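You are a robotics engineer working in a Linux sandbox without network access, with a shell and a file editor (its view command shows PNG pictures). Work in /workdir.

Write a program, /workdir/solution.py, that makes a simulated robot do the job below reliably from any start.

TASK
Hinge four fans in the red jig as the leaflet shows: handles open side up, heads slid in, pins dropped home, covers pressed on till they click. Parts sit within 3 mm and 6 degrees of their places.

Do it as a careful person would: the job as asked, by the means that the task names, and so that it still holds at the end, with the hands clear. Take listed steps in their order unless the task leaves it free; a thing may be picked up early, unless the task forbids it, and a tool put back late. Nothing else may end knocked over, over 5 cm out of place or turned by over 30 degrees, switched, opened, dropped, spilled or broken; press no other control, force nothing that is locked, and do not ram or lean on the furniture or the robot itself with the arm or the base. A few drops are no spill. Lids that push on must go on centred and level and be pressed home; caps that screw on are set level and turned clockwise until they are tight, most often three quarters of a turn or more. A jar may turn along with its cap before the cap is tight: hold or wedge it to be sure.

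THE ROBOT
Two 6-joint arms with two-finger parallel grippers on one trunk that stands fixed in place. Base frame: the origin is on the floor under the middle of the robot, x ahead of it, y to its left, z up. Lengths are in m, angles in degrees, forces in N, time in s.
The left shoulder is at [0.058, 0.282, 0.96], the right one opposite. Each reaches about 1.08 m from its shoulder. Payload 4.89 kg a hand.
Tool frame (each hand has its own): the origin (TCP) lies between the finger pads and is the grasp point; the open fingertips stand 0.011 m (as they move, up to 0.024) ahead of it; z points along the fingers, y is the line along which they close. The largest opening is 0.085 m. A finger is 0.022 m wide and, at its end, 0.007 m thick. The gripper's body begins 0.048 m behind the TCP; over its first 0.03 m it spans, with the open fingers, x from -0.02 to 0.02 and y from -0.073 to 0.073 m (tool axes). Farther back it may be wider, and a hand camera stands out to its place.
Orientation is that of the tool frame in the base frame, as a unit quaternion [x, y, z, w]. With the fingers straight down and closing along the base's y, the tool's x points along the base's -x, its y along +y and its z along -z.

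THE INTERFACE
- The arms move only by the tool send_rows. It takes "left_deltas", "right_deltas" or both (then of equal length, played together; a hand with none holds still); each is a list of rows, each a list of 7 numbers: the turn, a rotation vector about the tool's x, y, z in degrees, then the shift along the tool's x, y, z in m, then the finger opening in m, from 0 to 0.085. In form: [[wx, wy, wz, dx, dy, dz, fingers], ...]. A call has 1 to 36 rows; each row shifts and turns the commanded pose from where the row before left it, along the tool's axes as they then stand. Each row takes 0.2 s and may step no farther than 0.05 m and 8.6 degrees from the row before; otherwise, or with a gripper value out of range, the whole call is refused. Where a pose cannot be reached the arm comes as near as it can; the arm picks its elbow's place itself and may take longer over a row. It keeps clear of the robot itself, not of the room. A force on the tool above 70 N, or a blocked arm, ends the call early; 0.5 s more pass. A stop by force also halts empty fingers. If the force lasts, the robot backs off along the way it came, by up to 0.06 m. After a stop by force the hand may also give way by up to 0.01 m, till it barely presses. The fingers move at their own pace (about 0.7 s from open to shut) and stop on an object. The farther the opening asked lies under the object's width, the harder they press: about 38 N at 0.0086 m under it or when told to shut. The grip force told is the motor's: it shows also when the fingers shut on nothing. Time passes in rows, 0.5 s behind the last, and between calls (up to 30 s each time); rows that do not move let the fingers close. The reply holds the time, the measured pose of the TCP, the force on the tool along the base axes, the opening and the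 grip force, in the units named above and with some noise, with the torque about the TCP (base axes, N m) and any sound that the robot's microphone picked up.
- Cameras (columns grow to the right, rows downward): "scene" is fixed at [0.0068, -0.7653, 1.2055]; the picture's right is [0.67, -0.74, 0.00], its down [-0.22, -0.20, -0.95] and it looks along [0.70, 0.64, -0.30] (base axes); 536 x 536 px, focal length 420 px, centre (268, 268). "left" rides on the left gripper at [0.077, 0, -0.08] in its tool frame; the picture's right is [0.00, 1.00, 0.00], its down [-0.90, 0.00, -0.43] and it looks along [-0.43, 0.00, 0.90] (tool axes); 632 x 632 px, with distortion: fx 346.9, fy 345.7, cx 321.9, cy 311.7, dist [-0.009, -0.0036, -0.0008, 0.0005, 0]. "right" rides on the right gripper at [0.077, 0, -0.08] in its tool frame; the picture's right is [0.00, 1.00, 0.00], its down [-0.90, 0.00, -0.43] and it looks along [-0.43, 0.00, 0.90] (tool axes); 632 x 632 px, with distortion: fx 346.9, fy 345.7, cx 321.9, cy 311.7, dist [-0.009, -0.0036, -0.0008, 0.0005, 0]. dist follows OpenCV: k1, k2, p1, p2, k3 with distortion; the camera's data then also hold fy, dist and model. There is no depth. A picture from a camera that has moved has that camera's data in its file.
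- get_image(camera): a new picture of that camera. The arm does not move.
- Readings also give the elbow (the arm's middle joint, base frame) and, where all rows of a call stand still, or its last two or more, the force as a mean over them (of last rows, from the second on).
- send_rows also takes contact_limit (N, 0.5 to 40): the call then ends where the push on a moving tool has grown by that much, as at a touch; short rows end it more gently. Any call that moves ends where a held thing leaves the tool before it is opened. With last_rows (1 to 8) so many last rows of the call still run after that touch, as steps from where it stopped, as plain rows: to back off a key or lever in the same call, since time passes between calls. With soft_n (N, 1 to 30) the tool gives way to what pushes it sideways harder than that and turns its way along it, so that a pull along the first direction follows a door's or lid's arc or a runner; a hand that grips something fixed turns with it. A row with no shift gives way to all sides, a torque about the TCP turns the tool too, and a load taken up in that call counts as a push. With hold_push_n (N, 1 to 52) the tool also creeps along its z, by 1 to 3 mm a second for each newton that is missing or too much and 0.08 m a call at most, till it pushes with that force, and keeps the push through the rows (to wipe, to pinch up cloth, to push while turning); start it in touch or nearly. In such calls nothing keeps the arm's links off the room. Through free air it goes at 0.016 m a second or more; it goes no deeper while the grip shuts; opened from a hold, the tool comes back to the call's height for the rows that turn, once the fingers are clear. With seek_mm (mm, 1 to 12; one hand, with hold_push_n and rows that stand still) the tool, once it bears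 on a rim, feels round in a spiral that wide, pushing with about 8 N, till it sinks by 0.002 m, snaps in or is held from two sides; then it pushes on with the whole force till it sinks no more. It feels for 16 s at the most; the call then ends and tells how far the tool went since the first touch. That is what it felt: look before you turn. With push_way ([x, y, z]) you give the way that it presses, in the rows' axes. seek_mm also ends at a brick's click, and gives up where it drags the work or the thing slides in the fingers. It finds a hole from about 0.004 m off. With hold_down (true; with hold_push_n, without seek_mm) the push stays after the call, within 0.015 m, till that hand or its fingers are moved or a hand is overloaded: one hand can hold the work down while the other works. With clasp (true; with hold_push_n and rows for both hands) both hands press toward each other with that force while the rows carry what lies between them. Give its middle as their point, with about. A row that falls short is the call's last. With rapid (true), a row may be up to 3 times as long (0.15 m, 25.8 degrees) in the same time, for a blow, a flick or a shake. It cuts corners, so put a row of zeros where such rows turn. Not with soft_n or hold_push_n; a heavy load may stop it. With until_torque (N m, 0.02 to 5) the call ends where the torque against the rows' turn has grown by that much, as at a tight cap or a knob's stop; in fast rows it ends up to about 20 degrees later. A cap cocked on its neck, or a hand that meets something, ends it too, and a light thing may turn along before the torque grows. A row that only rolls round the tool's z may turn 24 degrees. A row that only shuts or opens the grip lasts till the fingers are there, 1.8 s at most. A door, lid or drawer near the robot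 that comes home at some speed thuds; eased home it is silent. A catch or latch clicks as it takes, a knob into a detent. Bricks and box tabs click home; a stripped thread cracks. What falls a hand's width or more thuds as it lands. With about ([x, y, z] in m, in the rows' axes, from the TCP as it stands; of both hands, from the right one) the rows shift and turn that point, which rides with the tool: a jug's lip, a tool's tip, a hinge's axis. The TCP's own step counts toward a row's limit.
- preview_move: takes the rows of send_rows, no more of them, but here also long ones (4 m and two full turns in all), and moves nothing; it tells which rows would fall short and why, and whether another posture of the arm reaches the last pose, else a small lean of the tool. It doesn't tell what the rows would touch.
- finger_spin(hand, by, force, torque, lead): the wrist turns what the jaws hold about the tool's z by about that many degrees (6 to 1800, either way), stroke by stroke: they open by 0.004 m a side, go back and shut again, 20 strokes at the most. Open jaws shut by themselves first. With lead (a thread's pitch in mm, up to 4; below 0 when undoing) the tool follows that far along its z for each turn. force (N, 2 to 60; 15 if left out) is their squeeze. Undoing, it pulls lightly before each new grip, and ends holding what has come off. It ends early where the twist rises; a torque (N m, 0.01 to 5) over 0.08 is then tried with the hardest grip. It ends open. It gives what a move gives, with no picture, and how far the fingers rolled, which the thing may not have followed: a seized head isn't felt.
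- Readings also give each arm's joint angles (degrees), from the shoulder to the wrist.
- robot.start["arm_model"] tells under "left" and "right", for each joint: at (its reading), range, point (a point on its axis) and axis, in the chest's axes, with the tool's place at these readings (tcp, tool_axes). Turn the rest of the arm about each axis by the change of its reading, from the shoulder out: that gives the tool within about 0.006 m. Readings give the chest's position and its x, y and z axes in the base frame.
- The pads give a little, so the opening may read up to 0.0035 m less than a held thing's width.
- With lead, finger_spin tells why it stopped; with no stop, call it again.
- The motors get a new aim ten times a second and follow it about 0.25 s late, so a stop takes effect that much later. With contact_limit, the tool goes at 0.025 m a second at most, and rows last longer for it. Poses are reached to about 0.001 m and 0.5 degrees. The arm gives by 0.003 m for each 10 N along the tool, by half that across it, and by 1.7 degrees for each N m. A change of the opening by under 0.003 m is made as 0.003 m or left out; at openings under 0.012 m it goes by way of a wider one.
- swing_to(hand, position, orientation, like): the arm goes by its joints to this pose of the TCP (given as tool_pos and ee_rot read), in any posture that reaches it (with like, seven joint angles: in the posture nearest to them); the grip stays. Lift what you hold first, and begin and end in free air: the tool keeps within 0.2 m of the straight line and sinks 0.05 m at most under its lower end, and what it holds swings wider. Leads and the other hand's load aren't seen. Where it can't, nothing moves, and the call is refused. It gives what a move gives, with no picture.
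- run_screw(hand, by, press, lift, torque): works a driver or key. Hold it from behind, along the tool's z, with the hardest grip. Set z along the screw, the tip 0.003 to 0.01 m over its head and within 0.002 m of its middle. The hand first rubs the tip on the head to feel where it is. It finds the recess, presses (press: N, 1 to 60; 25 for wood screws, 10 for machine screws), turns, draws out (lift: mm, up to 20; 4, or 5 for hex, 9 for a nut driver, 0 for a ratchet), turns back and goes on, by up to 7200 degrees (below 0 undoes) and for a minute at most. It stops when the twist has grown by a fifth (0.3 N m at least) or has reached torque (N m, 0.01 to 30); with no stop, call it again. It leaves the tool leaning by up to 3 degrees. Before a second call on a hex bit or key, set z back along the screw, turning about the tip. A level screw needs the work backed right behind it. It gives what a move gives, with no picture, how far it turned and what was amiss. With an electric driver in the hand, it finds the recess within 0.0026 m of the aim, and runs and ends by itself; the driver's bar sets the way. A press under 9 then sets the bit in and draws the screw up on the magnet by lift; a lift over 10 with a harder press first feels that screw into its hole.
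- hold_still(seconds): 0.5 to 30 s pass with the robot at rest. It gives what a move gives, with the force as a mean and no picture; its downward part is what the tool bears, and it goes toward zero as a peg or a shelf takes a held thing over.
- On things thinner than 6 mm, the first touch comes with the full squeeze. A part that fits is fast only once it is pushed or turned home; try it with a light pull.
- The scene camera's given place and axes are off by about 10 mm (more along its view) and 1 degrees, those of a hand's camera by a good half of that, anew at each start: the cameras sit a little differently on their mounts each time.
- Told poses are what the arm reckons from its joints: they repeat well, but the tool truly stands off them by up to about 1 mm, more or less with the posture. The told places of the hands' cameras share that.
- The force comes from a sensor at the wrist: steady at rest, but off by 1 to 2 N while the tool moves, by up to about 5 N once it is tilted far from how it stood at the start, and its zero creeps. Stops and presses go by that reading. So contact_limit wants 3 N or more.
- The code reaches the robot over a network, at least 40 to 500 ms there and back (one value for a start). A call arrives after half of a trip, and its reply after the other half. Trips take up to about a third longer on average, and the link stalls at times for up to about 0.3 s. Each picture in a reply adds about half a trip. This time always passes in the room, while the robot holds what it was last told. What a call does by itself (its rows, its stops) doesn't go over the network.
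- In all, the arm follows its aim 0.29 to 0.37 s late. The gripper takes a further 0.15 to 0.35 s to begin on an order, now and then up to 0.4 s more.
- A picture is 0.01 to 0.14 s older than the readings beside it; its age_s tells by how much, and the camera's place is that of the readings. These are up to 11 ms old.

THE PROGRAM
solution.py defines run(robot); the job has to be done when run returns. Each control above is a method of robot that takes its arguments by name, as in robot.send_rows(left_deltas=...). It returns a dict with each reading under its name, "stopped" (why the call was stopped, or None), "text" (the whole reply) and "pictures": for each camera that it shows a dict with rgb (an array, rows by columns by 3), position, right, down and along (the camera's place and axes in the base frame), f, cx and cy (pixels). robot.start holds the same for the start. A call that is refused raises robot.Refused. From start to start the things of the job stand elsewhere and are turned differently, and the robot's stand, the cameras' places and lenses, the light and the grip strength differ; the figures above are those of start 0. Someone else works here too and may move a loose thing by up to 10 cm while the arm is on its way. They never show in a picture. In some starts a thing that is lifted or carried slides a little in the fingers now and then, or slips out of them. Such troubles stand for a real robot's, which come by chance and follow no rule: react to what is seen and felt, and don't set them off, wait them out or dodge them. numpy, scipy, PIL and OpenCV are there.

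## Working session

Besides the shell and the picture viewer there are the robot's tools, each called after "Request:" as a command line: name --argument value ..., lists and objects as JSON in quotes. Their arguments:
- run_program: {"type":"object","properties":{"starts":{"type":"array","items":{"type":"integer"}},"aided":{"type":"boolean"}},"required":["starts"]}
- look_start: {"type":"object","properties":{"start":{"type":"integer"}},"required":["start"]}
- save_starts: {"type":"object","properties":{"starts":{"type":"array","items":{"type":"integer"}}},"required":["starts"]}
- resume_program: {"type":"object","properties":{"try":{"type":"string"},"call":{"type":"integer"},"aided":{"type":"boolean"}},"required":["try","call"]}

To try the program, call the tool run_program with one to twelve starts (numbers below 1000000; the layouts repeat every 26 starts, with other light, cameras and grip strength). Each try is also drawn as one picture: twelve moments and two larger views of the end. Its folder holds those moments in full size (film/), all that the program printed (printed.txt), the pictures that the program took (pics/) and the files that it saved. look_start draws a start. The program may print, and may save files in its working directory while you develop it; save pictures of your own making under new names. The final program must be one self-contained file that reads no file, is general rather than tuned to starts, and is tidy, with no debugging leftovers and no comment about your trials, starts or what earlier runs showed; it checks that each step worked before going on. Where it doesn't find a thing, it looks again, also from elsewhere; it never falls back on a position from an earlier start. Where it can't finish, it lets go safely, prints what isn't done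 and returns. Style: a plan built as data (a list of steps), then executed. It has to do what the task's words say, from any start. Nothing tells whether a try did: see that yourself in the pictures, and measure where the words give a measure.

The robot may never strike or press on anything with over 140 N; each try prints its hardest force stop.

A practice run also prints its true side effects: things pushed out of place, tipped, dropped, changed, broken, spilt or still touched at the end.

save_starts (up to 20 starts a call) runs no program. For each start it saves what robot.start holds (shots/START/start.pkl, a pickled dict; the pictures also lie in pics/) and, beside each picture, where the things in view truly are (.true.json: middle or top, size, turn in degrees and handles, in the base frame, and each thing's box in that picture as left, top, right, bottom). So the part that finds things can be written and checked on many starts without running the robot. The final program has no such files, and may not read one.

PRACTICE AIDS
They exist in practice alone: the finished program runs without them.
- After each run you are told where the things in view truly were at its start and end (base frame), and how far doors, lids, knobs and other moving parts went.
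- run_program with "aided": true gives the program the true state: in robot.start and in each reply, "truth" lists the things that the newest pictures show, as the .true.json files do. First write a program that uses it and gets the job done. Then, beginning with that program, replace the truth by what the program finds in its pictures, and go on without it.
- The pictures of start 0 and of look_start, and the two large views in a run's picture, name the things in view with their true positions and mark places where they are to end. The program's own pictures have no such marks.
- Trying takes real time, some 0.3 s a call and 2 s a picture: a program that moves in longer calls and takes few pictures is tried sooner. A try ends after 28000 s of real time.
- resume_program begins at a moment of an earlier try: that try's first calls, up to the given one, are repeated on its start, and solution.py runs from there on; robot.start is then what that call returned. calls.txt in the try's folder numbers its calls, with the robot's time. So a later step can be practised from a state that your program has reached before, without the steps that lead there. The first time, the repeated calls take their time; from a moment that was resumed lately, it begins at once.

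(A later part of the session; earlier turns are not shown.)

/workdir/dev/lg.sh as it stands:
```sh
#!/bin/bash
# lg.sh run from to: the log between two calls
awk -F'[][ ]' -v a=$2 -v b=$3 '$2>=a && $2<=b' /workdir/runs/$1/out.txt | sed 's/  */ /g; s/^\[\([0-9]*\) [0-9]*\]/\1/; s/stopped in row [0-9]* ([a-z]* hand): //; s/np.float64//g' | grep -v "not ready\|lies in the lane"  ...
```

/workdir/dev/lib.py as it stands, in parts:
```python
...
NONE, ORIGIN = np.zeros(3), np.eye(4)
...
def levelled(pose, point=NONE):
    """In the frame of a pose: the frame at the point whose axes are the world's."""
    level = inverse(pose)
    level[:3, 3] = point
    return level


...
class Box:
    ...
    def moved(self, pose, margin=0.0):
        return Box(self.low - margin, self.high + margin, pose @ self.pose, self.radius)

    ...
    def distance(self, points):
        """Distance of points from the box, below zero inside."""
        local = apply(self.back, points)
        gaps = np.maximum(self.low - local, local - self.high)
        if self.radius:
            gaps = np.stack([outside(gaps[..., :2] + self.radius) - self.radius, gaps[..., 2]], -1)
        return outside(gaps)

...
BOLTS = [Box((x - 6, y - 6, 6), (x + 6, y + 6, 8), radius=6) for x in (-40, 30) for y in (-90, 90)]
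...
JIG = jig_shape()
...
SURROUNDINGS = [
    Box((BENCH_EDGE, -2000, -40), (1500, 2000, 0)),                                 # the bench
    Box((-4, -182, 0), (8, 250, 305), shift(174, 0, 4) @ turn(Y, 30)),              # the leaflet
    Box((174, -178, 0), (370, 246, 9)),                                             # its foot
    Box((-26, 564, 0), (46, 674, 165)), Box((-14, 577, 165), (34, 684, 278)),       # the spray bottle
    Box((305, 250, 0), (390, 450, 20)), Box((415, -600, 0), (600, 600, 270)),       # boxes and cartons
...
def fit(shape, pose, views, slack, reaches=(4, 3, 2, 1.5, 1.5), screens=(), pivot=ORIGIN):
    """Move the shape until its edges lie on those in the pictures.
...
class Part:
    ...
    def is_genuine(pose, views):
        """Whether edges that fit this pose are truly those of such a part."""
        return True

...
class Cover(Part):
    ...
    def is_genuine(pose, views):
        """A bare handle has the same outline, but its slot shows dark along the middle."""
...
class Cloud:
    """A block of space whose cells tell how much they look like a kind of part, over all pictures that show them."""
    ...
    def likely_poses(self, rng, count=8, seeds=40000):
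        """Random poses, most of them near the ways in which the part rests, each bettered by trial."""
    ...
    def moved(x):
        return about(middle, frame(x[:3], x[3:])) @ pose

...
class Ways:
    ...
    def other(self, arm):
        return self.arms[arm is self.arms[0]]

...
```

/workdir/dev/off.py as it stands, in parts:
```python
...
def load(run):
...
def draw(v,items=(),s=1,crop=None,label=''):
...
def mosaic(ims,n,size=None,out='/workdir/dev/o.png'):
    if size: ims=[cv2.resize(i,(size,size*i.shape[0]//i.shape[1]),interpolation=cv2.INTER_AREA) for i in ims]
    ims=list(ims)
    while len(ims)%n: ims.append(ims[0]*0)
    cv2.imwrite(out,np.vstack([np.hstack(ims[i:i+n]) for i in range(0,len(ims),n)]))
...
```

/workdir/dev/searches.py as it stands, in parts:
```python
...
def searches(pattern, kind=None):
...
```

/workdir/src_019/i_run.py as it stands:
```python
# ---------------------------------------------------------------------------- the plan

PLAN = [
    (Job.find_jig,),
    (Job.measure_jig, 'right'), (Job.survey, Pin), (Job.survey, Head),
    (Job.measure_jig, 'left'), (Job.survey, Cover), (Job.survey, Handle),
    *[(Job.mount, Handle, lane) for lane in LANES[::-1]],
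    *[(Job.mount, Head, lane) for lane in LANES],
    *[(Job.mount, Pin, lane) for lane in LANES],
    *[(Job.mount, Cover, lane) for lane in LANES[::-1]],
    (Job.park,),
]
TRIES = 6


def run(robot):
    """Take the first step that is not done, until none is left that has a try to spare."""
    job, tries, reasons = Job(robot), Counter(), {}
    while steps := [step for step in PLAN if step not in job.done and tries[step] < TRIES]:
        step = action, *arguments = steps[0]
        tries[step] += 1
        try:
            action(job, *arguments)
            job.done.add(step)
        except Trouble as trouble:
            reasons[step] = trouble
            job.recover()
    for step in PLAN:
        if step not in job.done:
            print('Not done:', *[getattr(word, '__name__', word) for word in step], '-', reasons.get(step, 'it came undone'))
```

```bash
cd /workdir; cat src/h_job.py src/i_run.py
```

```text
# ---------------------------------------------------------------------------- the job

JIG_VIEWS = (300, 0, 0), (270, 0, 30), (260, 45, 10), (250, -40, -12), (260, -45, 30), (250, -90, 5), (250, -130, 10)
SURVEY_VIEWS = (0.15, -0.25, 0, 5), (-0.15, 0.25, 0, -10), (0.5, 0, -30, 15), (-0.5, 0, 30, -15), (0, 0.9, 0, 0), (0, -0.9, 0, 0)
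SEARCH_VIEWS = (0, -20), (0, 15), (70, 8), (-70, 8), (140, 0), (-140, 0), (35, -5), (-35, -5)


class Job:
    """What is known of the bench, and the steps that the arms can take there."""

    def __init__(self, robot):
        self.arms = self.right, self.left = Arm(robot, 'right'), Arm(robot, 'left')
        self.fixed, self.parts, self.done = [], [], set()
        self.random = np.random.default_rng(0)

    def part_boxes(self, margin=0.0, but=None):
        return [box for part in self.parts if part is not but and not part.lost for box in part.boxes(margin)]

    def things(self, but=None):
        """What lies on the bench."""
        return self.fixed + self.part_boxes(but=but or self.right.load or self.left.load)

    def obstacles(self, arm):
        """What an arm has to keep clear of."""
        others = [box for other in self.arms if other is not arm for box in other.boxes()]
        return self.fixed + self.part_boxes(but=arm.load) + others

    def loose(self, kind):
        return [part for part in self.parts if isinstance(part, kind) and part.lane is None and not part.lost]

    def mounted(self, kind, lane):
        return next((part for part in self.parts if isinstance(part, kind) and part.lane == lane), None)

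    def seat(self, kind, lane):
        """Where the part of this kind belongs in the lane."""
        if not all(self.mounted(earlier, lane) for earlier in KINDS[:KINDS.index(kind)]):
            raise Trouble('the lane is not ready for it')
        return shift(0, lane, POCKET_FLOOR) if kind is Handle else self.mounted(Handle, lane).pose @ kind.seat

    def lose(self, part, reason):
        """Note that a part is not where it was thought to be. Gives the trouble to raise."""
        self.done -= {step for step in self.done if step[1:] == (type(part), part.lane)}
        part.lane, part.lost, part.searches = None, True, 0
        return Trouble(f'the {part.name} {reason}')

    def make_way(self, arm):
        for other in self.arms:
            if other is not arm and other.load is None and not sits(other.pose, other.home, 20, 20):
                other.travel(other.home, self.obstacles(other))

    def go(self, arm, goal, detours=()):
        """Take one arm to the goal, with the other out of its way."""
        self.make_way(arm)
        arm.travel(goal, self.obstacles(arm), detours)
        if arm.load is not None:
            self.check_grip(arm)

    # ------------------------------------------------------------------------ looking round

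    def look_from(self, arm, pose):
        """A list of the picture from this pose; empty if there is no room for the hand there."""
        self.make_way(arm)
        arm.gap, obstacles = OPEN, self.obstacles(arm)
        if arm.clearance(pose[None], arm.bulk(), obstacles + [UNSEEN])[0] < ROOM or not arm.route(pose, obstacles):
            return []
        self.go(arm, pose)
        return [arm.look()]

    def park(self):
        for arm in self.arms:
            arm.travel(arm.home, self.things())

    def find_jig(self):
        views = []
        for x, y in ((620, -170), (640, -400), (640, 60), (500, -170)):
            views += self.look_from(self.right, shift(x, y, 360) @ pointing())
            jig = spot_jig(views)
            if jig is not None:
                for arm in self.arms:
                    arm.reckon_from(jig)
                self.fixed = SURROUNDINGS + JIG.solids + BOLTS
                return
        raise Trouble('the jig is not to be seen')

    def measure_jig(self, name):
        arm, views = getattr(self, name), []
        arm.look()
        for nearer in (0, 30):
            for distance, yaw, tilt in JIG_VIEWS:
                target = np.array([20, arm.side * 50, 10])
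                views += self.look_from(arm, arm.viewpoint(target, distance - nearer, arm.side * yaw, tilt))
            if calibrate(arm, views):
                return
        raise Trouble(f'the {name} camera does not show the jig well')

    def arm_over(self, y):
        return self.left if y > LANES[0] + 60 else self.right

    def survey(self, kind):
        """Find the parts of a kind where they are laid out, from more places and farther afield while some lack."""
        x, y, half_x, half_y = kind.supply
        arm, views, found = self.arm_over(y), [], []
        for count, (dx, dy, yaw, tilt) in enumerate(SURVEY_VIEWS):
            target = np.array([x + dx * half_x, y + dy * half_y, kind.height])
            views += self.look_from(arm, arm.viewpoint(target, kind.distance, yaw, tilt))
            if len(views) >= 2:
                wider = 100 * (count > 2)
                found = find_parts(kind, views, (x, y, half_x + wider, half_y + wider))[:len(LANES)]
                if len(found) == len(LANES):
                    break
        self.fixed = self.fixed + kind.stands(found)
        missing = [kind(shift(x, y, kind.height)) for _ in LANES[len(found):]]
        self.parts += found + missing
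        for part in missing:
            self.lose(part, 'is not with the others')

    def see(self, part, *views, slack=None, screens=()):
        """Bring the part's pose up to date. A doubtful picture alone changes nothing about a mounted part."""
        found = part.refitted(views, self.part_boxes(0.5, part) + JIG.screens + list(screens), slack)
        if part.lane is not None and len(views) == 1 and found.score < part.good:
            return
        if found.score > 0.8 * part.good:
            part.pose = found.pose
        elif found.count >= 20 * len(views):
            raise self.lose(part, 'is not where it was')

    def see_seated(self, part, lane, *views):
        self.see(part, *views, slack=part.seated_slack)
        if not part.sits_in(self.seat(type(part), lane)):
            raise self.lose(part, 'does not lie in its seat')

    def look_round(self, target, distance):
        """Look at a place from several sides: note which parts are gone from there, and find those that are lost."""
        arm, views = self.arm_over(target[1]), []
        for yaw, tilt in SEARCH_VIEWS:
            if len(views) < 5:
                views += self.look_from(arm, arm.viewpoint(target, distance, yaw, tilt))
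        if len(views) < 3:
            return
        nearest_first = sorted(self.parts, key=lambda part: np.linalg.norm(part.centre - target))
        for part in nearest_first:
            if not part.lost and np.linalg.norm(part.centre - target) < 0.55 * distance:
                with suppress(Trouble):
                    if part.lane is None:
                        self.see(part, *views)
                    elif not self.mounted(Pin, part.lane):
                        self.see_seated(part, part.lane, *views)
        for kind in KINDS * 2:
            for part in [part for part in nearest_first if part.lost and isinstance(part, kind)]:
                known = [other for other in self.parts if not other.lost]
                pose = find_stray(part, views, target, known, self.fixed, self.random)
                if pose is None:
                    break
                part.pose, part.lost, part.astray = part.plainest(pose), False, True

    def search(self, part):
        """Look for a lost part round the place where it was last known, then farther and farther off."""
        step, last = 100 * part.cell, part.centre[:2]
        places = product(np.arange(BENCH_EDGE + step / 2, 230, step), span(500, step))
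        part.searches += 1
        for x, y in [last] + sorted(places, key=lambda place: np.linalg.norm(place - last)):
            if part.lost:
                self.look_round(np.array([max(x, BENCH_EDGE + 50), y, 15]), part.distance)

    def find_lost(self, kind):
        """Search for every part that is lost, and once more for one of this kind if no other is left."""
        for part in self.parts * 2:
            if part.lost and part.searches < 1 + (isinstance(part, kind) and not self.loose(kind)):
                self.search(part)

    # ------------------------------------------------------------------------ handling

    def back_off(self, arm, opening, distance=BACK_OFF):
        """Open the fingers and draw them back."""
        arm.load = None
        arm.set_fingers(opening)
        arm.slide(arm.drawn_in(arm.aim @ shift(z=-distance)), rest=2)

    def let_go(self, arm, distance=BACK_OFF):
        if arm.load.most_drop:
            arm.set_fingers(arm.hold.width + 2)
        self.back_off(arm, arm.hold.width + PLAY, distance)

    def grip(self, take, giver=None):
        """Come to the part, see it once more, and shut the fingers on it."""
        arm, part, hold, planned = take.arm, take.part, take.hold, take.part.pose
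        arm.gap = opening = hold.width + take.start.play
        self.go(arm, take.start.pose @ hold.pose @ shift(z=-BACK_OFF - 20 * bool(giver)))
        if giver is None:
            self.see(part, arm.look())
        else:
            self.see(part, arm.look(), slack=(2, 2, 2, 1, 1, 1), screens=giver.boxes())
        if not sits(part.pose, planned, 5, 8):
            raise Trouble(f'the {part.name} has moved')
        tool = part.pose @ inverse(planned) @ take.start.pose @ hold.pose
        arrived = arm.slide(tool @ shift(z=-28)) and arm.slide(tool, step=5, rest=1, contact_limit=8)
        if arrived and hold.shallow and giver is None:
            arm.slide(shift(z=-2.5) @ tool, step=1, rest=1, contact_limit=3)
        if sits(arm.aim, tool, 3.5, 3):
            arm.set_fingers(hold.width - 9)
            if arm.has_grip() and arm.width < opening - min(take.start.play - 1.5, 6):
                arm.load, arm.hold, arm.taken_at = part, Hold(hold.pose @ inverse(tool) @ arm.aim, hold.width), tool
                return
        self.back_off(arm, opening)
        raise self.lose(part, 'did not come between the fingers')

    def check_grip(self, arm):
        arm.load.pose = arm.pose @ inverse(arm.hold.pose)
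        if not arm.has_grip():
            raise Trouble(f'the {arm.load.name} has slipped out of the fingers')

    def take(self, take, seat):
        """Grip the part, lift it and see how it sits in the fingers."""
        arm, part = take.arm, take.part
        self.grip(take)
        lean = twist(inverse(part.pose) @ take.start.pose)[3]
        if sits(part.pose, seat, 22, 20):
            arm.slide(shift(part.entry[0, 3]) @ arm.aim, step=4, contact_limit=8)
        if not arm.slide(shift(z=LIFT) @ arm.aim, step=10, rest=2):
            raise Trouble(f'the {part.name} did not come up with the hand')
        self.measure_load(arm, arm.look(), lean)

    def measure_load(self, arm, view, lean=0.0):
        """Find how the part now sits between the pads. It may have slid down; taken with a lean, it may be askew."""
        self.check_grip(arm)
        part, closing = arm.load, view.tool[:3, 1]
        ahead = unit(np.cross(closing, Z))
        pads = view.tool @ shift(z=fingertip(arm.width) - 8)
        pads[:3, :3] = np.column_stack([ahead, closing, np.cross(ahead, closing)])
        aside, pitch = part.creep
        slack = [aside, 0.5, 4, 1.5, pitch, 1]
        moves = grid(span(aside, aside), z=np.arange(-part.holds[0].width - 8, 4, 1.5), pitch=span(3 * pitch, 0.6 * pitch))
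        if abs(lean) > 3:
            slack[1], slack[3] = 2, 5
            moves = grid(span(3, 3), span(4, 1), span(6, 2), span(abs(lean), abs(lean) / 10), span(4, 4))
        pivot = inverse(part.pose) @ pads
        guesses = part.pose, hunt(part.shape, part.pose, [view], pivot @ moves @ inverse(pivot))
        fits = [fit(part.shape, guess, [view], slack, (5, 3, 2, 1.5, 1.5), pivot=inverse(guess) @ pads) for guess in guesses]
        found = fits[int(fits[1].score * fits[1].count > 1.12 * fits[0].score * fits[0].count)]
        if found.score > 0.5:
            arm.hold, part.pose = Hold(inverse(found.pose) @ view.tool, arm.hold.width), found.pose
        elif not part.shiny:
            raise Trouble(f'the {part.name} is not to be seen in the fingers')

    def carry(self, arm, pose, detours=()):
        """Bring the load to the pose and see how it is then held. Gives the picture."""
        self.go(arm, pose @ arm.hold.pose, [np.array(detour) @ arm.hold.pose for detour in detours])
        view = arm.look()
        self.measure_load(arm, view)
        return view

    def ease(self, arm, pose, force=6.0):
        """Move the load gently to the pose, or until it touches. Gives the way that is left."""
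        way = unit((pose - arm.load.pose)[:3, 3])
        arm.slide(pose @ arm.hold.pose, step=4, rest=1, contact_limit=force)
        self.check_grip(arm)
        return (pose - arm.load.pose)[:3, 3] @ way

    def set_down(self, arm, pose):
        self.carry(arm, shift(z=14) @ pose)
        self.ease(arm, shift(z=-1.5) @ pose)
        arm.load.pose = pose
        self.let_go(arm)

    def hand_over(self, giver, pose, ways):
        self.carry(giver, pose)
        take = ways.best_handover(giver)
        if take is None:
            raise Trouble(f'the other hand cannot get at the {giver.load.name}')
        self.grip(take, giver)
        self.let_go(giver, BACK_OFF + 25)
        self.measure_load(take.arm, take.arm.look())
        return take.arm

    def bear_down(self, arm, tool, force, start, way=NONE):
        """Come down from start above the tool pose with the fingers shut, press and move along the way.

        Gives the height above the pose that was reached.
        """
        arm.gap, arm.heard = 0.0, ''
        self.go(arm, shift(z=start) @ tool)
        arm.slide(shift(z=-5) @ tool, step=3, contact_limit=4)
        arm.slide(shift(*way) @ arm.aim, step=4, rest=9, hold_push_n=force, push_way=list(map(float, -tool[2, :3])))
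        height = arm.pose[2, 3] - tool[2, 3]
        arm.slide(arm.drawn_in(shift(*way + BACK_OFF * Z) @ tool), rest=2)
        return height

    def press(self, point, force, start):
        """Press down on a point. Gives the arm and the height reached."""
        tools = np.array([shift(*point) @ pointing(yaw, tilt) @ shift(-8 * (tilt > 0), 0, -fingertip(0))
                          for yaw in (0, 40, -40) for tilt in (0, 8, 16, 24)])
        costs = np.array([strain(arm, shift(z=start) @ tools, hand_balls(0), self.things())
                          + 2 * sits(arm.pose, arm.home, 20, 20) for arm in self.arms])
        row, column = np.unravel_index(costs.argmin(), costs.shape)
        return self.arms[row], self.bear_down(self.arms[row], tools[column], force, start)

    def drag(self, part):
        """Draw a part that cannot be gripped towards freer room, if there is a way. It then has to be found again."""
        part.drags += 1
        drag = best_drag(self.arms, part, self.things(part))
        if drag:
            arm, tool, way = drag
            self.bear_down(arm, tool, 5, 20, way)
            part.pose = shift(*way) @ part.pose
            raise self.lose(part, 'had to be drawn into the open')

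    def put_down(self, arm):
        """Lower the load as it is held, where it was taken or on the nearest free place, and let it go."""
        if np.linalg.norm((arm.pose - arm.taken_at)[:2, 3]) > 10:
            balls, here = arm.bulk(), arm.aim.copy()
            here[:2, 3] = 0
            lowest = (apply(here, balls[:, :3])[:, 2] - balls[:, 3]).min()
            tools = grid(np.arange(-100, 160, 20), span(480, 20), [14 - lowest]) @ here
            costs = strain(arm, tools, balls + (0, 0, 0, 8), self.things(), 120)
            costs += np.linalg.norm((tools - arm.aim)[:, :2, 3], axis=1) / 100
            if costs.min() < np.inf and arm.route(tools[costs.argmin()], self.obstacles(arm)):
                arm.play(arm.route(tools[costs.argmin()], self.obstacles(arm)), rest=2)
        if arm.has_grip():
            arm.slide(shift(z=-LIFT - 10) @ arm.aim, step=4, rest=1, contact_limit=5)

    def recover(self):
        """After a step that failed: free the hands. What they held has to be found again."""
        for arm in self.arms:
            if arm.load is not None:
                arm.set_fingers(arm.gap)
                if arm.has_grip():
                    self.put_down(arm)
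                arm.load.pose = arm.pose @ inverse(arm.hold.pose)
                self.lose(arm.load, 'was let go')
                self.let_go(arm)

    # ------------------------------------------------------------------------ mounting a part

    def insert(self, arm, seat):
        """Move the load along its legs into the seat. If it jams, take it out again and give False."""
        part, passed = arm.load, [arm.aim]
        drop = drop_height(part, seat, arm.hold)
        for leg in part.legs:
            offset = shift(z=max(drop - leg.offset[2, 3], 0) if drop else 0) @ leg.offset
            if self.ease(arm, offset @ seat, leg.force) > leg.short:
                for pose in passed[::-1]:
                    arm.slide(pose, step=6, rest=1)
                self.check_grip(arm)
                return False
            passed.append(arm.aim)
        return True

    def seat_load(self, arm, end, lane):
        """Hold the part before its seat, measure both in one picture, put it in and let it go."""
        part, handle = arm.load, self.mounted(Handle, lane)
        spin = inverse(self.seat(type(part), lane)) @ end
        for nudge in part.nudges:
            view = self.carry(arm, part.entry @ end, part.detours(part.entry @ end))
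            if handle is None:
                seen = fit(JIG, ORIGIN, [view], (1, 1, 0.5, 0.1, 0.1, 0.2), (3, 2, 1.5), self.part_boxes(1.0)).pose
            else:
                seen = ORIGIN
                self.see(handle, view)
            seat = seen @ self.seat(type(part), lane)
            if self.insert(arm, shift(*nudge) @ seat @ spin):
                self.let_go(arm)
                part.pose = seat
                return
        raise Trouble(f'the {part.name} does not go in')

    def choose(self, kind, seat):
        """Which part to take for the seat, one that is astray first, and its ways there."""
        loose = self.loose(kind)
        for stray in [part for part in loose if part.astray] + [None] * any(not part.astray for part in loose):
            ways = Ways(self.arms, kind, seat, self.things(stray))
            take = ways.best_take([stray] if stray else [part for part in loose if not part.astray], self.things())
            if take:
                return ways, take
            if stray and stray.drags < 4:
                self.drag(stray)
        raise Trouble(f'no loose {kind.name} is within reach')

    def bring(self, kind, lane):
        """Get a loose part into its seat, taking it anew on the way if need be. Gives the part and the arm."""
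        seat = self.seat(kind, lane)
        for _ in range(5):
            ways, take = self.choose(kind, seat)
            self.take(take, seat)
            arm, end = take.arm, ways.best_end(take.arm)
            for _ in range(2):
                if end and end.sort == MEETING:
                    arm = self.hand_over(arm, end.pose, ways)
                    end = ways.best_end(arm)
            if not end or end.sort == MEETING:
                raise Trouble(f'the {kind.name} cannot be brought to the lane as it is held')
            if end.sort == SEAT:
                self.seat_load(arm, end.pose, lane)
                return take.part, arm
            self.set_down(arm, end.pose)
        raise Trouble(f'no {kind.name} gets to the lane')

    def mount(self, kind, lane):
        """Bring a part of the kind into its seat in the lane, unless one has fallen there, and see that it lies well."""
        self.find_lost(kind)
        seat = self.seat(kind, lane)
        part = next((part for part in self.loose(kind) if part.sits_in(seat)), None)
        if part is None:
            part, arm = self.bring(kind, lane)
            if kind is not Pin:
                view = arm.look()
                if kind is not Handle:
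                    self.see(self.mounted(Handle, lane), view)
                self.see_seated(part, lane, view)
        part.lane, part.astray = lane, False

    def press_home(self, kind, lane):
        """Press a pin until it is flush, or a cover until it clicks."""
        part, seat = self.mounted(kind, lane), self.seat(kind, lane)
        if part is None:
            raise Trouble(f'no {kind.name} lies in the lane')
        for force in kind.forces:
            arm, height = self.press(seat[:3, 3], force, kind.press_from)
            if kind is Pin:
                view = arm.look()
                self.see(self.mounted(Handle, lane), view)
                home = height < 1.5 and Pin.shows_flush(view, self.seat(kind, lane))
            else:
                home = 'snap' in arm.heard or 'click' in arm.heard
            if home:
                part.pose = seat
                return
        raise self.lose(part, 'does not go home')


# ---------------------------------------------------------------------------- the plan

LOOKING = [
    (Job.find_jig,),
    (Job.measure_jig, 'right'), (Job.survey, Pin), (Job.survey, Head),
    (Job.measure_jig, 'left'), (Job.survey, Cover), (Job.survey, Handle),
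]
MOUNTING = [
    *[(Job.mount, Handle, lane) for lane in LANES[::-1]],
    *[(Job.mount, Head, lane) for lane in LANES],
    *[(action, Pin, lane) for lane in LANES for action in (Job.mount, Job.press_home)],
    *[(action, Cover, lane) for lane in LANES[::-1] for action in (Job.mount, Job.press_home)],
]
PLAN = LOOKING + MOUNTING + [(Job.park,)]
TRIES = 10


def run(robot):
    """Take the first step that is not done and has a try to spare, until none is left. Mount nothing unseen."""
    job, tries, reasons = Job(robot), Counter(), {}
    while steps := [step for step in PLAN if step not in job.done and tries[step] < TRIES
                    and (step not in MOUNTING or job.done >= set(LOOKING))]:
        step = action, *arguments = steps[0]
        tries[step] += 1
        try:
            action(job, *arguments)
            job.done.add(step)
        except (Trouble, robot.Refused) as trouble:
            reasons[step] = trouble
            job.recover()
    for step in PLAN:
        if step not in job.done:
            print('Not done:', *[getattr(word, '__name__', word) for word in step], '-', reasons.get(step, 'not reached'))
```

```bash
cd /workdir; cat src/dev_common.py src/dev_drop.py; cat dev/off.py dev/ed.py; ls dev
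```

```text
import pickle, builtins, time, traceback, functools
np.set_printoptions(precision=2, suppress=True, linewidth=200)
_log = open('out.txt', 'w'); _calls = [0]; _views = []; _fits = []; _searches = []
_t = [0]
def say(*a): builtins.print(f'[{_calls[0]} {_t[0]:.0f}]', *a, file=_log, flush=True)
_look = Arm.look
def _logged(self):
    v = _look(self); _calls[0] += 1; v.n = len(_views); v.meta = dict(told=v.told, arm=self.name, gap=self.width, focal=v.focal, centre=v.centre, lens=v.lens, mount=self.mount, mount_error=self.mount_error, call=_calls[0], origin=self.origin)
    _views.append(v.meta); return v
Arm.look = _logged
_read = Arm.read
def _read2(self, reply):
    _read(self, reply)
    if reply is not self.robot.start: _calls[0] += 1
    _t[0] = reply['t']
    h = [l for l in reply['text'].splitlines() if l.startswith('heard')]
    if reply['stopped'] or h: say('   ', self.name, 'STOP' if reply['stopped'] else '', (reply['stopped'] or '').replace('the force on the tool changed by as much as was asked; the commanded pose now lies on the row\'s line, as far along as the tool got','touch').replace('; the commanded pose is now the measured one',''), *h, 'at', self.pose[:3,3], 'F', self.force, 'w', round(self.width,1))
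Arm.read = _read2
_fit = fit
def _name(shape): return next((k.name for k in KINDS if k.shape is shape), 'jig')
def fit(shape, pose, views, *a, **k):
    f = _fit(shape, pose, views, *a, **k)
    if len(views) == 1 and hasattr(views[0], 'n'): _fits.append((views[0].n, _name(shape), f.pose, f.score, f.count))
    return f
def _wrap(cls, name, show):
    old = getattr(cls, name)
    @functools.wraps(old)
    def new(*a, **k):
        pre = show(a, None, None)
        r = old(*a, **k)
        show(a, r, pre if pre is not None else True)
        return r
    setattr(cls, name, new)
def _eul(p): return np.r_[p[:3,3], Rotation.from_matrix(p[:3,:3]).as_euler('xyz', degrees=True)].round(1)
def _s_see(a, r, pre):
    if pre is None: return a[1].pose
    f = _last[0]
    if len(a) == 3: say(f'  see {a[1].name} v{a[2].n}', _eul(a[1].pose), 'd', twist(inverse(pre) @ a[1].pose), 'sc', round(f.score, 2), f.count)
_last = [None]
def _hook_fitted(k):
    old = k.refitted
    def new(*a, **kw): _last[0] = old(*a, **kw); return _last[0]
    return new
_hooks = {k: _hook_fitted(k) for k in KINDS}
for _k in KINDS: _k.refitted = _hooks[_k]
def _s_lose(a, r, pre):
    if pre is None: say('  LOSE', a[1].name, a[1].lane, _eul(a[1].pose), a[2], _last[0] and (round(float(_last[0].score), 2), int(_last[0].count)))
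_find = find_stray
def find_stray(part, views, target, known, fixed, rng):
    r = _find(part, views, target, known, fixed, rng)
    _searches.append(dict(kind=part.name, pose=part.pose, target=target, first=views[0].n, last=views[-1].n + 1, found=r, parts=[(p.name, p.pose, p.lane) for p in known], fixed=[(b.low, b.high, b.pose, b.radius) for b in fixed]))
    say('  FOUND' if r is not None else '  no', part.name, f'v{views[0].n}-{views[-1].n}', target.round(), '' if r is None else _eul(part.plainest(r)))
    return r
def _s_load(a, r, pre):
    if pre is None: return a[1].hold.pose
    say(f'  load {a[1].load.name} v{a[2].n} d', twist(pre @ inverse(a[1].hold.pose)), 'sc', [round(float(f[3]), 2) for f in _fits[-2:]], 'w', round(a[1].width, 1))
def _s_grip(a, r, pre):
    t = a[1]
    if pre is None: say(f' grip {t.part.name} {t.arm.name} cost {t.cost:.1f} at', _eul(t.part.pose), 'start', round(t.start.dislike, 1), t.start.play, 'hold', t.part.holds.index(t.hold), round(t.hold.dislike, 1), 'lean', round(leaning(t.start.pose @ t.hold.pose)))
def _s_ease(a, r, pre):
    if pre is not None: say('  ease left', round(r, 2), twist(inverse(a[2]) @ a[1].load.pose)[:3], 'F', a[1].force)
def _s_press(a, r, pre):
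    if pre is not None: say('  press', a[2], 'N: height over seat', np.round(r[1], 2))
def _s_end(a, r, pre):
    if pre is not None and (r is None or r.sort): say('  END', r and (['seat', 'spot', 'meeting'][r.sort], round(r.cost, 1)), r and _eul(r.pose))
def _s_survey(a, r, pre):
    if pre is not None: say('survey', a[1].name, [tuple(np.round(_eul(p.pose)[[0,1,2,5]]).astype(int).tolist()) for p in a[0].loose(a[1])])
def _s_search(a, r, pre):
    if pre is None: say('SEARCH', a[1].name, _eul(a[1].pose), 'from v', len(_views))
def _s_named(name):
    def show(a, r, pre):
        if pre is None: say(' ', name.upper())
    return show
for _c, _n, _f in ((Job,'see',_s_see),(Job,'measure_load',_s_load),(Job,'grip',_s_grip),(Job,'ease',_s_ease),(Job,'press',_s_press),(Ways,'best_end',_s_end),(Job,'survey',_s_survey),(Job,'search',_s_search),(Job,'lose',_s_lose)): _wrap(_c, _n, _f)
for _n in ('put_down', 'hand_over'):
    if hasattr(Job, _n): _wrap(Job, _n, _s_named(_n))
_bd = best_drag
def best_drag(*a):
    t = time.process_time(); r = _bd(*a); say('  DRAG plan', r and (r[0].name, _eul(r[1] @ DOWN), r[2].round()), round(time.process_time() - t, 1)); return r
def _step(name):
    f = getattr(Job, name)
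    @functools.wraps(f)
    def g(job, *a):
        say('STEP', name, *[getattr(x, 'name', x) for x in a]); _jobs[:] = [job]
        try: return f(job, *a)
        except Trouble as e: say('TROUBLE', e); raise
    setattr(Job, name, g)
_jobs = []
for _n in {s[0].__name__ for s in PLAN}: _step(_n)
PLAN, LOOKING, MOUNTING = ([(getattr(Job, s[0].__name__),) + tuple(s[1:]) for s in p] for p in (PLAN, LOOKING, MOUNTING))
_run = run
def run(robot):
    try: _run(robot)
    except Exception: say(traceback.format_exc()); raise
    finally:
        for a in _jobs[0].arms: say(a.name, 'jig', twist(inverse(a.origin)), 'mount', twist(a.mount_error))
        say('RESULT', sum(s in _jobs[0].done for s in PLAN), 'of', len(PLAN))
        pickle.dump(dict(views=_views, fits=_fits, searches=_searches), open('views.pkl', 'wb'))


class _Dropper:
    def __init__(self, arm, robot, rng, todo): self.arm, self.robot, self.rng, self.todo = arm, robot, rng, todo
    def __getattr__(self, name): return getattr(self.robot, name)
    def send_rows(self, **k):
        arm, key = self.arm, self.arm.name + '_deltas'
        rows = k[key]
        if arm.load is not None and 'contact_limit' not in k and arm.has_grip() and rows[0][6] * 1000 < arm.hold.width - 4:
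            if arm.load not in self.todo:
                total = dict(handle=36, head=24, pin=20, cover=36)[arm.load.name]
                self.todo[arm.load] = int(self.rng.integers(1, total)) if self.rng.random() < _DROPS[arm.load.name] else 1e9
            moving = [i for i, r in enumerate(rows) if np.abs(r[3:6]).max() > 0.004]
            left = self.todo[arm.load]
            if left < len(moving):
                self.todo[arm.load] = 1e9
                i = max(moving[left] - 1, 0); gap = rows[0][6]
                rows = (rows + [[0.0] * 6 + [gap]] * 4)[:min(i + 4, 36)]
                rows = rows[:i] + [r[:6] + [float(arm.width + 3.5) / 1000] for r in rows[i:]]
                self.robot.send_rows(**{key: rows}); _calls[0] += 1
                reply = self.robot.send_rows(**{key: [[0.0] * 6 + [gap]] * 3})
                say('EMULATED DROP', arm.load.name)
                return dict(reply, stopped='the held thing left the tool')
            self.todo[arm.load] -= len(moving)
        return self.robot.send_rows(**k)
_init = Job.__init__
def _init2(self, robot):
    _init(self, robot)
    rng, todo = np.random.default_rng(int(np.asarray(robot.start['pictures']['scene']['rgb']).astype(np.int64).sum()) + _SALT), {}
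    for arm in self.arms: arm.robot = _Dropper(arm, robot, rng, todo)
Job.__init__ = _init2
import sys,pickle,glob,json; sys.path.insert(0,'/workdir/dev')
from lib import *
np.set_printoptions(precision=2,suppress=True,linewidth=200)
class Rob:
    def __init__(s,n=0): s.start=pickle.load(open(f'/workdir/shots/{n%26}/start.pkl','rb'))
class Cam: pass
def load(run):
    run=glob.glob(f'/workdir/runs/{run}')[0]; d=pickle.load(open(f'{run}/views.pkl','rb')); V=[]
    files=[f for f in sorted(glob.glob(f'{run}/pics/*.png'),key=lambda f:int(f.split('/')[-1].split('_')[0])) if '/000_' not in f]
    files=files[-len(d['views']):] if len(files)>=len(d['views']) else files
    for n,(e,f) in enumerate(zip(d['views'],files)):
        v=View.__new__(View); a=Cam(); a.name,a.mount,a.mount_error=e['arm'],e['mount'],e['mount_error']
        v.__dict__.update(told=e['told'],arm=a,gap=e['gap'],rgb=cv2.imread(f)[:,:,::-1].copy(),focal=e['focal'],centre=e['centre'],lens=e['lens'],layers={},tag=f"c{e['call']}",n=n,file=f,origin=e['origin']); v.tool=v.told@inverse(a.mount); v.fingers=[b.moved(v.tool,0.5) for b in finger_boxes(v.gap)]
        v.fits=[f[1:4] for f in d["fits"] if f[0]==n]; V.append(v)
    return V
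SH={k.name:k.shape for k in KINDS}; SH['jig']=JIG
def best(v): return [(SH[k],max([f for f in v.fits if f[0]==k],key=lambda f:f[2])[1]) for k in dict.fromkeys(f[0] for f in v.fits)]
def truth(s):
    th={}
    for f in glob.glob(f'/workdir/shots/{s%26}/pics/*.true.json'):
        for t in json.load(open(f))['things']: th[(t['name'],tuple(t['centre']))]=t
    return {k:[(np.array(t['centre'])*1000,t['yaw']) for kk,t in sorted(th.items()) if kk[0]==n] for k,n in dict(handle='open fan handle',head='loose fan head',pin='hinge pin',cover='grey handle cover').items()}
def draw(v,items=(),s=1,crop=None,label=''):
    im=cv2.resize(v.rgb[:,:,::-1],None,fx=s,fy=s,interpolation=cv2.INTER_CUBIC); c=None
    for shape,pose in items:
        P,px,n,sd=v.edges(shape,pose)
        if not len(P): continue
        off,ct,_=v.nearest_edges(shape.layer,px,n,sd,1.5); c=px.mean(0) if c is None else c
        for q,o,k in zip(px,off,ct): cv2.circle(im,tuple(np.round(((q+.5)*s-.5)*16).astype(int)),14,(0,255,0) if abs(o)<.7 and k>4 else (0,0,255),-1,shift=4)
    if crop:
        if not np.isscalar(crop): c=v.project(np.array(crop[0],float)); crop=crop[1]
        c=np.clip(c if c is not None else (316,316),crop/2,632-crop/2); x,y=(c-crop/2).astype(int)*s; im=im[y:y+crop*s,x:x+crop*s]
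    im=im[::-1,::-1].copy(); cv2.putText(im,f'{v.n} {v.tag} {label}',(5,15),0,0.5,(0,255,255),1); return im
def mosaic(ims,n,size=None,out='/workdir/dev/o.png'):
    if size: ims=[cv2.resize(i,(size,size*i.shape[0]//i.shape[1]),interpolation=cv2.INTER_AREA) for i in ims]
    ims=list(ims)
    while len(ims)%n: ims.append(ims[0]*0)
    cv2.imwrite(out,np.vstack([np.hstack(ims[i:i+n]) for i in range(0,len(ims),n)]))
def ray(v,uv):
    K=np.array([[v.focal[0],0,v.centre[0]],[0,v.focal[1],v.centre[1]],[0,0,1]]); q=cv2.undistortPoints(np.array(uv,float).reshape(1,1,2),K,v.lens).ravel(); return unit(v.pose[:3,:3]@np.r_[q,1])
def tri(obs):
    A=np.zeros((3,3)); b=np.zeros(3)
    for v,uv in obs: r=ray(v,631-np.array(uv,float)); M=np.eye(3)-np.outer(r,r); A+=M; b+=M@v.pose[:3,3]
    return np.linalg.solve(A,b)
def boxes(v,bs,im=None,s=1):
    im=cv2.resize(v.rgb[:,:,::-1],None,fx=s,fy=s,interpolation=cv2.INTER_CUBIC)
    for b in bs:
        c=b.corners
        if ((c-v.pose[:3,3])@v.pose[:3,2]).min()<20: continue
        q=((v.project(c)+.5)*s-.5).round().astype(int)
        for i in range(8):
            for k in(1,2,4):
                if not i&k: cv2.line(im,tuple(q[i]),tuple(q[i|k]),(0,255,0),1,cv2.LINE_AA)
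    return im[::-1,::-1].copy()
def sub(f,a,b,n=1):
    s=open(f'/workdir/src/{f}').read(); assert a in s,(f,a); open(f'/workdir/src/{f}','w').write(s.replace(a,b,n))
def cut(f,a,b,new):
    s=open(f'/workdir/src/{f}').read(); i=s.index(a); j=s.index(b,i) if b else len(s); open(f'/workdir/src/{f}','w').write(s[:i]+new+s[j:])
a.txt
ba.py
ba2.py
base.py
cams.py
crop.py
ed.py
edge.py
fitjig.py
fitparts.py
fs.py
jigs.pkl
kin.py
layouts.py
lg.sh
lib.py
lib_v1.py
m_left0.png
m_left1.png
m_right0.png
m_right1.png
m_scene0.png
m_scene1.png
mk.sh
mos.py
mosaic.py
o.png
o1.png
o2.png
o3.png
o_c.png
o_cover.png
o_h.png
o_handle.png
o_head.png
o_pin.png
off.py
ortho.py
p1.txt
p2.txt
plan_all.py
refit.py
searches.py
show.py
sm.sh
src_v1
t.py
tab.py
why.py
```

```bash
cd /workdir; W=170 N=120 dev/lg.sh 025_start11 395 600 | grep -v " no cover\|ease left\| see handle" | head -60; cat dev/searches.py; cat dev/show.py
```

```text
395 LOSE pin None [-106. -67.8 65.3 -1.2 0.2 0. ] was let go (0.54, 87)
398 STEP mount pin -45.0
398 SEARCH pin [-106. -67.8 65.3 -1.2 0.2 0. ] from v 113
408 FOUND pin v113-117 [-106. -68. 15.] [-107.1 -68.5 37.1 0.6 1.4 0. ]
408 grip pin right cost 1.2 at [-107.1 -68.5 37.1 0.6 1.4 0. ] start 0.0 10.0 hold 8 0.0 lean 7
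410 see pin v118 [-107.6 -68.3 37.1 1.1 1.2 0. ] d [-0.53 0.18 -0.1 0.51 -0.16 -0. ] sc 0.49 100
415 load pin v119 d [-0. 0.19 0.02 -1.05 -0.01 -0.01] sc [0.89, 0.79] w 6.8
417 load pin v120 d [ 0. 0.16 0.47 0.22 0.01 -0.01] sc [0.58, 0.65] w 6.8
422 STEP press_home pin -45.0
424 right STOP touch at [ 45.08 -44.51 78.61] F [ 0.4 -0.6 0.3] w 0.0
426 press 8 N: height over seat 0.11
427 STEP mount pin -135.0
427 grip pin right cost 1.2 at [-108.1 11.8 36.4 0.1 -3.5 0. ] start 0.0 10.0 hold 4 0.0 lean 4
429 see pin v122 [-108.5 11.9 36.2 -0.1 -3.8 0. ] d [-0.47 0.2 -0.19 -0.18 -0.25 0. ] sc 0.39 127
434 load pin v123 d [-0. -0.06 -0.03 -0.4 0. 0.01] sc [0.86, 0.79] w 6.8
436 load pin v124 d [ 0. 0.01 0.03 -0.16 -0. -0. ] sc [0.88, 0.84] w 6.8
441 STEP press_home pin -135.0
443 right STOP touch at [ 45.43 -133.91 78.51] F [ 0.3 -0.1 -0.3] w 0.0
445 press 8 N: height over seat 0.08
446 STEP mount cover -135.0
446 grip cover right cost 1.1 at [-73. 222.3 17.1 0. -0. 2.1] start 0.0 10.0 hold 48 0.0 lean 0
448 see cover v126 [-73.8 222.8 17. 0. -0. 2.2] d [-0.8 0.45 -0.1 -0. 0.01 0.14] sc 1.0 30
453 load cover v127 d [-0.57 -0.07 -0.17 -0.21 -0.63 0.01] sc [1.0, 1.0] w 20.4
454 EMULATED DROP cover
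455 right STOP the held thing left the tool at [-0.36 14.18 94.22] F [ 0. 0. -0.7] w 11.2
455 TROUBLE the right arm was held up: the held thing left the tool
456 LOSE cover None [-0.4 13.5 79. -0.1 0. 90.3] was let go (1.0, 30)
459 STEP mount cover -135.0
459 SEARCH cover [-0.4 13.5 79. -0.1 0. 90.3] from v 128
581 grip cover right cost 1.4 at [-75.1 273.3 17.1 -0. -0. 2.8] start 0.0 10.0 hold 50 0.0 lean 10
585 see cover v182 [-76.1 273.3 16.9 -0. 0. 2.8] d [-0.99 0.04 -0.12 -0. 0.02 0.06] sc 0.97 29
590 load cover v183 d [ 0.71 -0.18 -0.05 -0.22 0.18 -0.26] sc [1.0, 1.0] w 20.4
591 EMULATED DROP cover
592 right STOP the held thing left the tool at [ -6.79 230.74 71.78] F [ 0.7 -0.5 -0.7] w 11.2
592 TROUBLE the right arm was held up: the held thing left the tool
593 LOSE cover None [ -6.7 234.2 54.6 0.5 1.1 82.9] was let go (0.97, 29)
596 STEP mount cover -135.0
596 SEARCH cover [ -6.7 234.2 54.6 0.5 1.1 82.9] from v 184
from off import *
def searches(pattern, kind=None):
    out=[]
    for r in sorted(glob.glob(f'/workdir/runs/{pattern}')):
        name=r.split('/')[-1]
        try: d=pickle.load(open(f'{r}/views.pkl','rb'))
        except FileNotFoundError: continue
        ss=[s for s in d['searches'] if 'last' in s and (kind is None or s['kind']==kind)]
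        if not ss: continue
        V=load(name)
        for s in ss:
            K={k.name:k for k in KINDS}
            s.update(run=name,views=V[s['first']:s['last']],part=K[s['kind']](s['pose']),known=[K[n](p) for n,p,l in s['parts']],fixed=[Box(*b) for b in s['fixed']])
            for p,(n,_,l) in zip(s['known'],s['parts']): p.lane=l
            out.append(s)
    return out
if __name__=='__main__':
    S=searches(sys.argv[1],sys.argv[2]); ims=[]; crop=int(sys.argv[3])
    for s in S:
        for i in map(int,sys.argv[6:] or [0]):
            if i<len(s['views']): ims.append(draw(s['views'][i],s=2,crop=(s['part'].centre*(1,1,0)+(0,0,10),crop),label=s['run'][4:]))
    mosaic(ims,int(sys.argv[4]),int(sys.argv[5])); print([(s['run'][4:],s['first'],len(s['views'])) for s in S])
from off import *
# show.py run ncols size [-p] [-cCROP] views...
V=load(sys.argv[1]); plain='-p' in sys.argv; crop=next((int(a[2:]) for a in sys.argv if a.startswith('-c')),None)
ns=[int(a) for a in sys.argv[4:] if not a.startswith(('-p','-c'))]
mosaic([draw(V[n],[] if plain else best(V[n]),s=3 if crop else 2,crop=crop) for n in ns],int(sys.argv[2]),int(sys.argv[3]))
```

```bash
cd /workdir/dev; python3 - <<'E'
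from off import *
V=load('025_start11')
mosaic([draw(V[n],[],s=1) for n in range(128,134)],3,600)
E
```

```text
(no output)
```

View /workdir/dev/o.png

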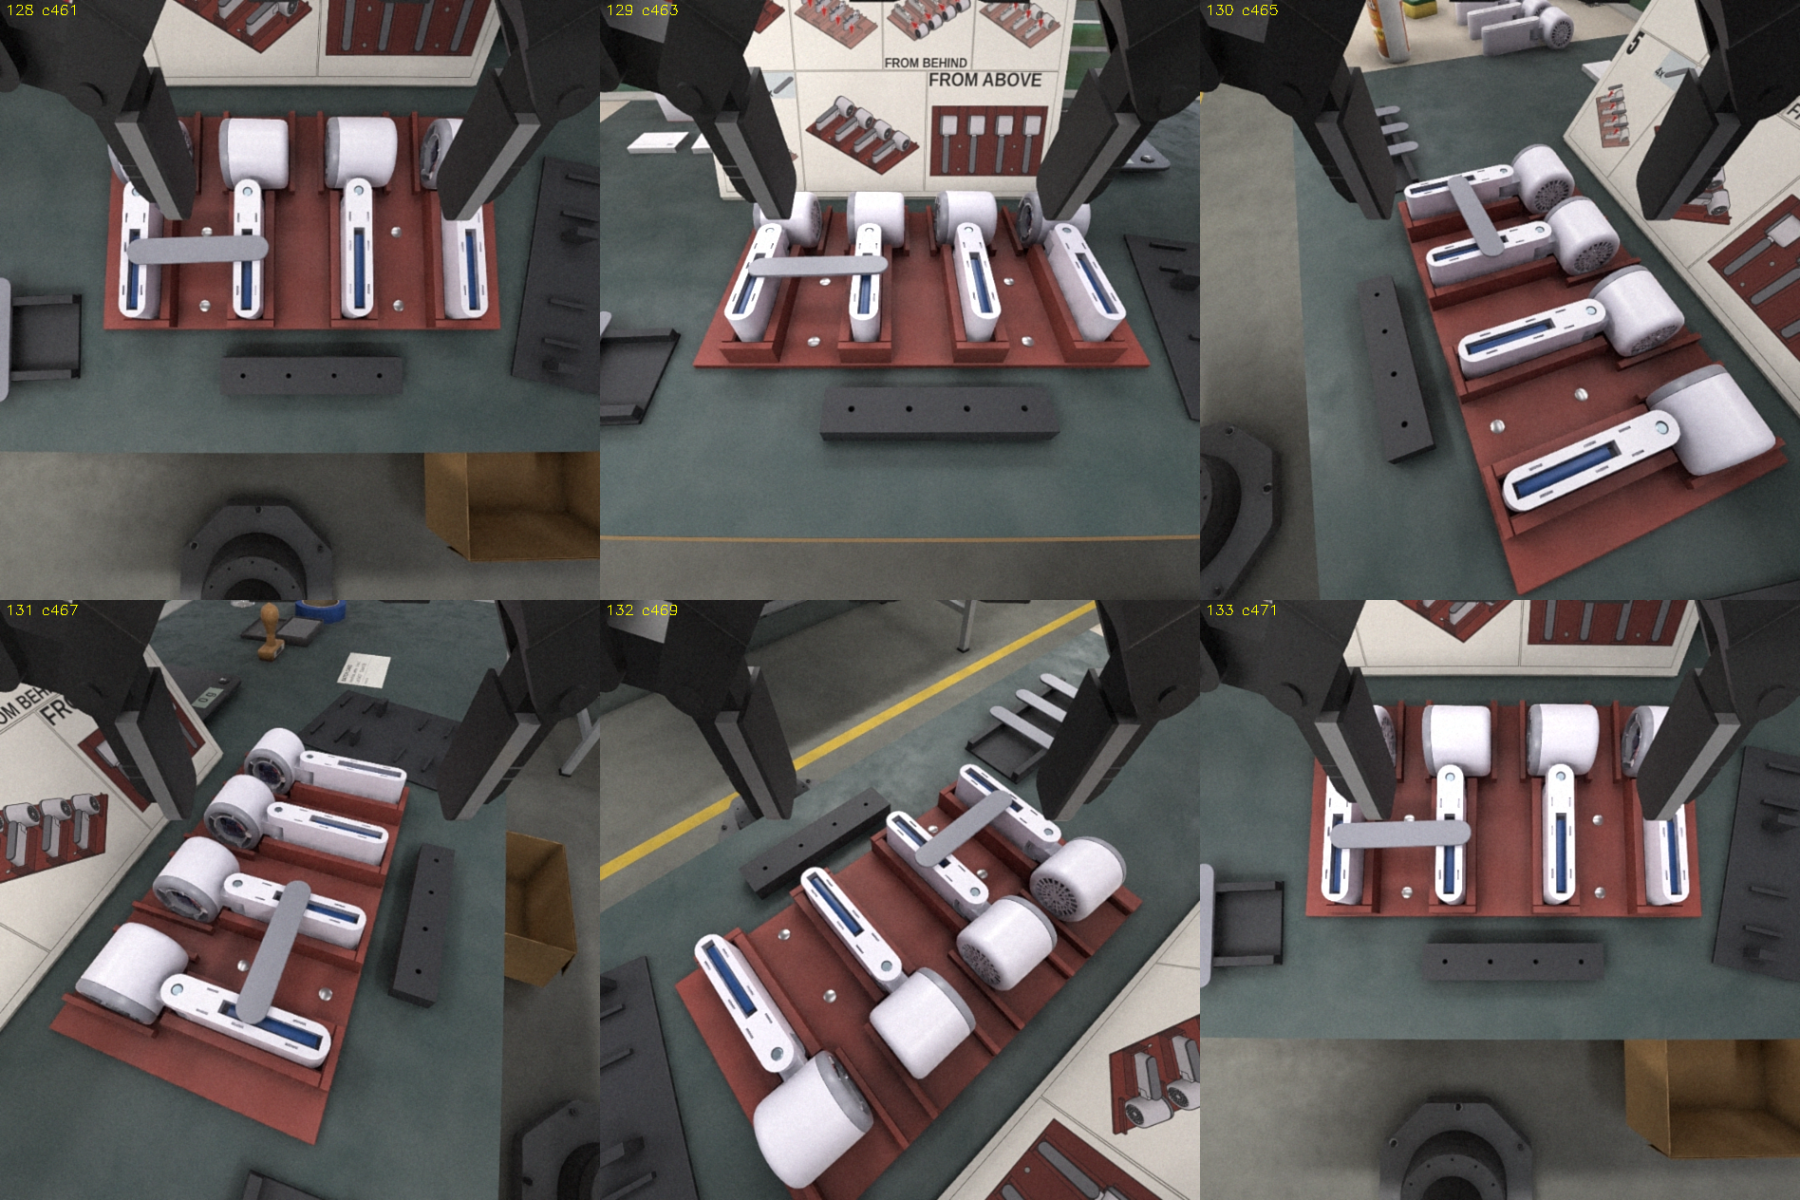

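```bash
cd /workdir/dev; cat > t.py <<'E'
from searches import *
import lib
S=searches('025_start11','cover')
s=S[0]
kind=Cover; views=s['views']; target=s['target']; known=s['known']; fixed=s['fixed']
boxes = [box for other in known for box in other.boxes()]
screens = [box.moved(ORIGIN, 0.5) for box in boxes + JIG.screens if box.distance(target) < 200]
masks = [box.moved(ORIGIN, 1.5) for box in boxes + BOLTS + SURROUNDINGS[1:]]
rng=np.random.default_rng(0)
g=Cloud(kind, views, target, masks, boxes + fixed).likely_poses(rng)
def eul(p): return np.r_[p[:3,3], Rotation.from_matrix(p[:3,:3]).as_euler('xyz', degrees=True)].round(1)
for p in g:
    f=fit(kind.outline,p,views,(8,8,8,15,15,15),(6,4,3,2,1.5,1.5),screens,levelled(p,kind.middle))
    print(eul(p),'->',eul(f.pose),round(f.score,2),f.count,kind.is_genuine(f.pose,views))
E
python3 t.py
```

```text
[  -3.1   67.4   54.2   -4.6  -46.  -106.7] -> [  -1.6   67.6   53.1   -0.8  -46.7 -105.4] 0.4 139 True
[ 0.4 76.1 45.5 10.3 44.7 72.6] -> [-0.5 75.7 46.3 -5.9 44.3 76.4] 0.5 141 True
[   5.5   87.5   52.3  -45.9  -69.3 -130.6] -> [   7.6   87.4   52.6  -45.3  -68.8 -130.3] 0.37 167 True
[  5.1  93.   55.9 -51.4  65.9 -52.9] -> [  7.4  92.7  52.9 -53.6  65.1 -54.2] 0.44 170 True
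[  -0.8   70.4   58.5  -39.   -35.1 -105.9] -> [   4.1   72.7   58.5  -51.5  -32.7 -103.2] 0.4 165 True
[ -5.4  72.1  62.5  45.8 -36.9 -99.2] -> [ -4.3  69.8  61.5  27.1 -36.7 -97.6] 0.35 147 True
[ -3.6  87.5  48.4 -66.9  60.1 -64.8] -> [ -7.4  85.7  51.2 -80.1  56.6 -69.1] 0.33 178 True
[  5.7  77.6  52.3 -46.7  66.7 -46.6] -> [  8.1  79.1  53.4 -39.7  70.2 -42.5] 0.26 139 True
```

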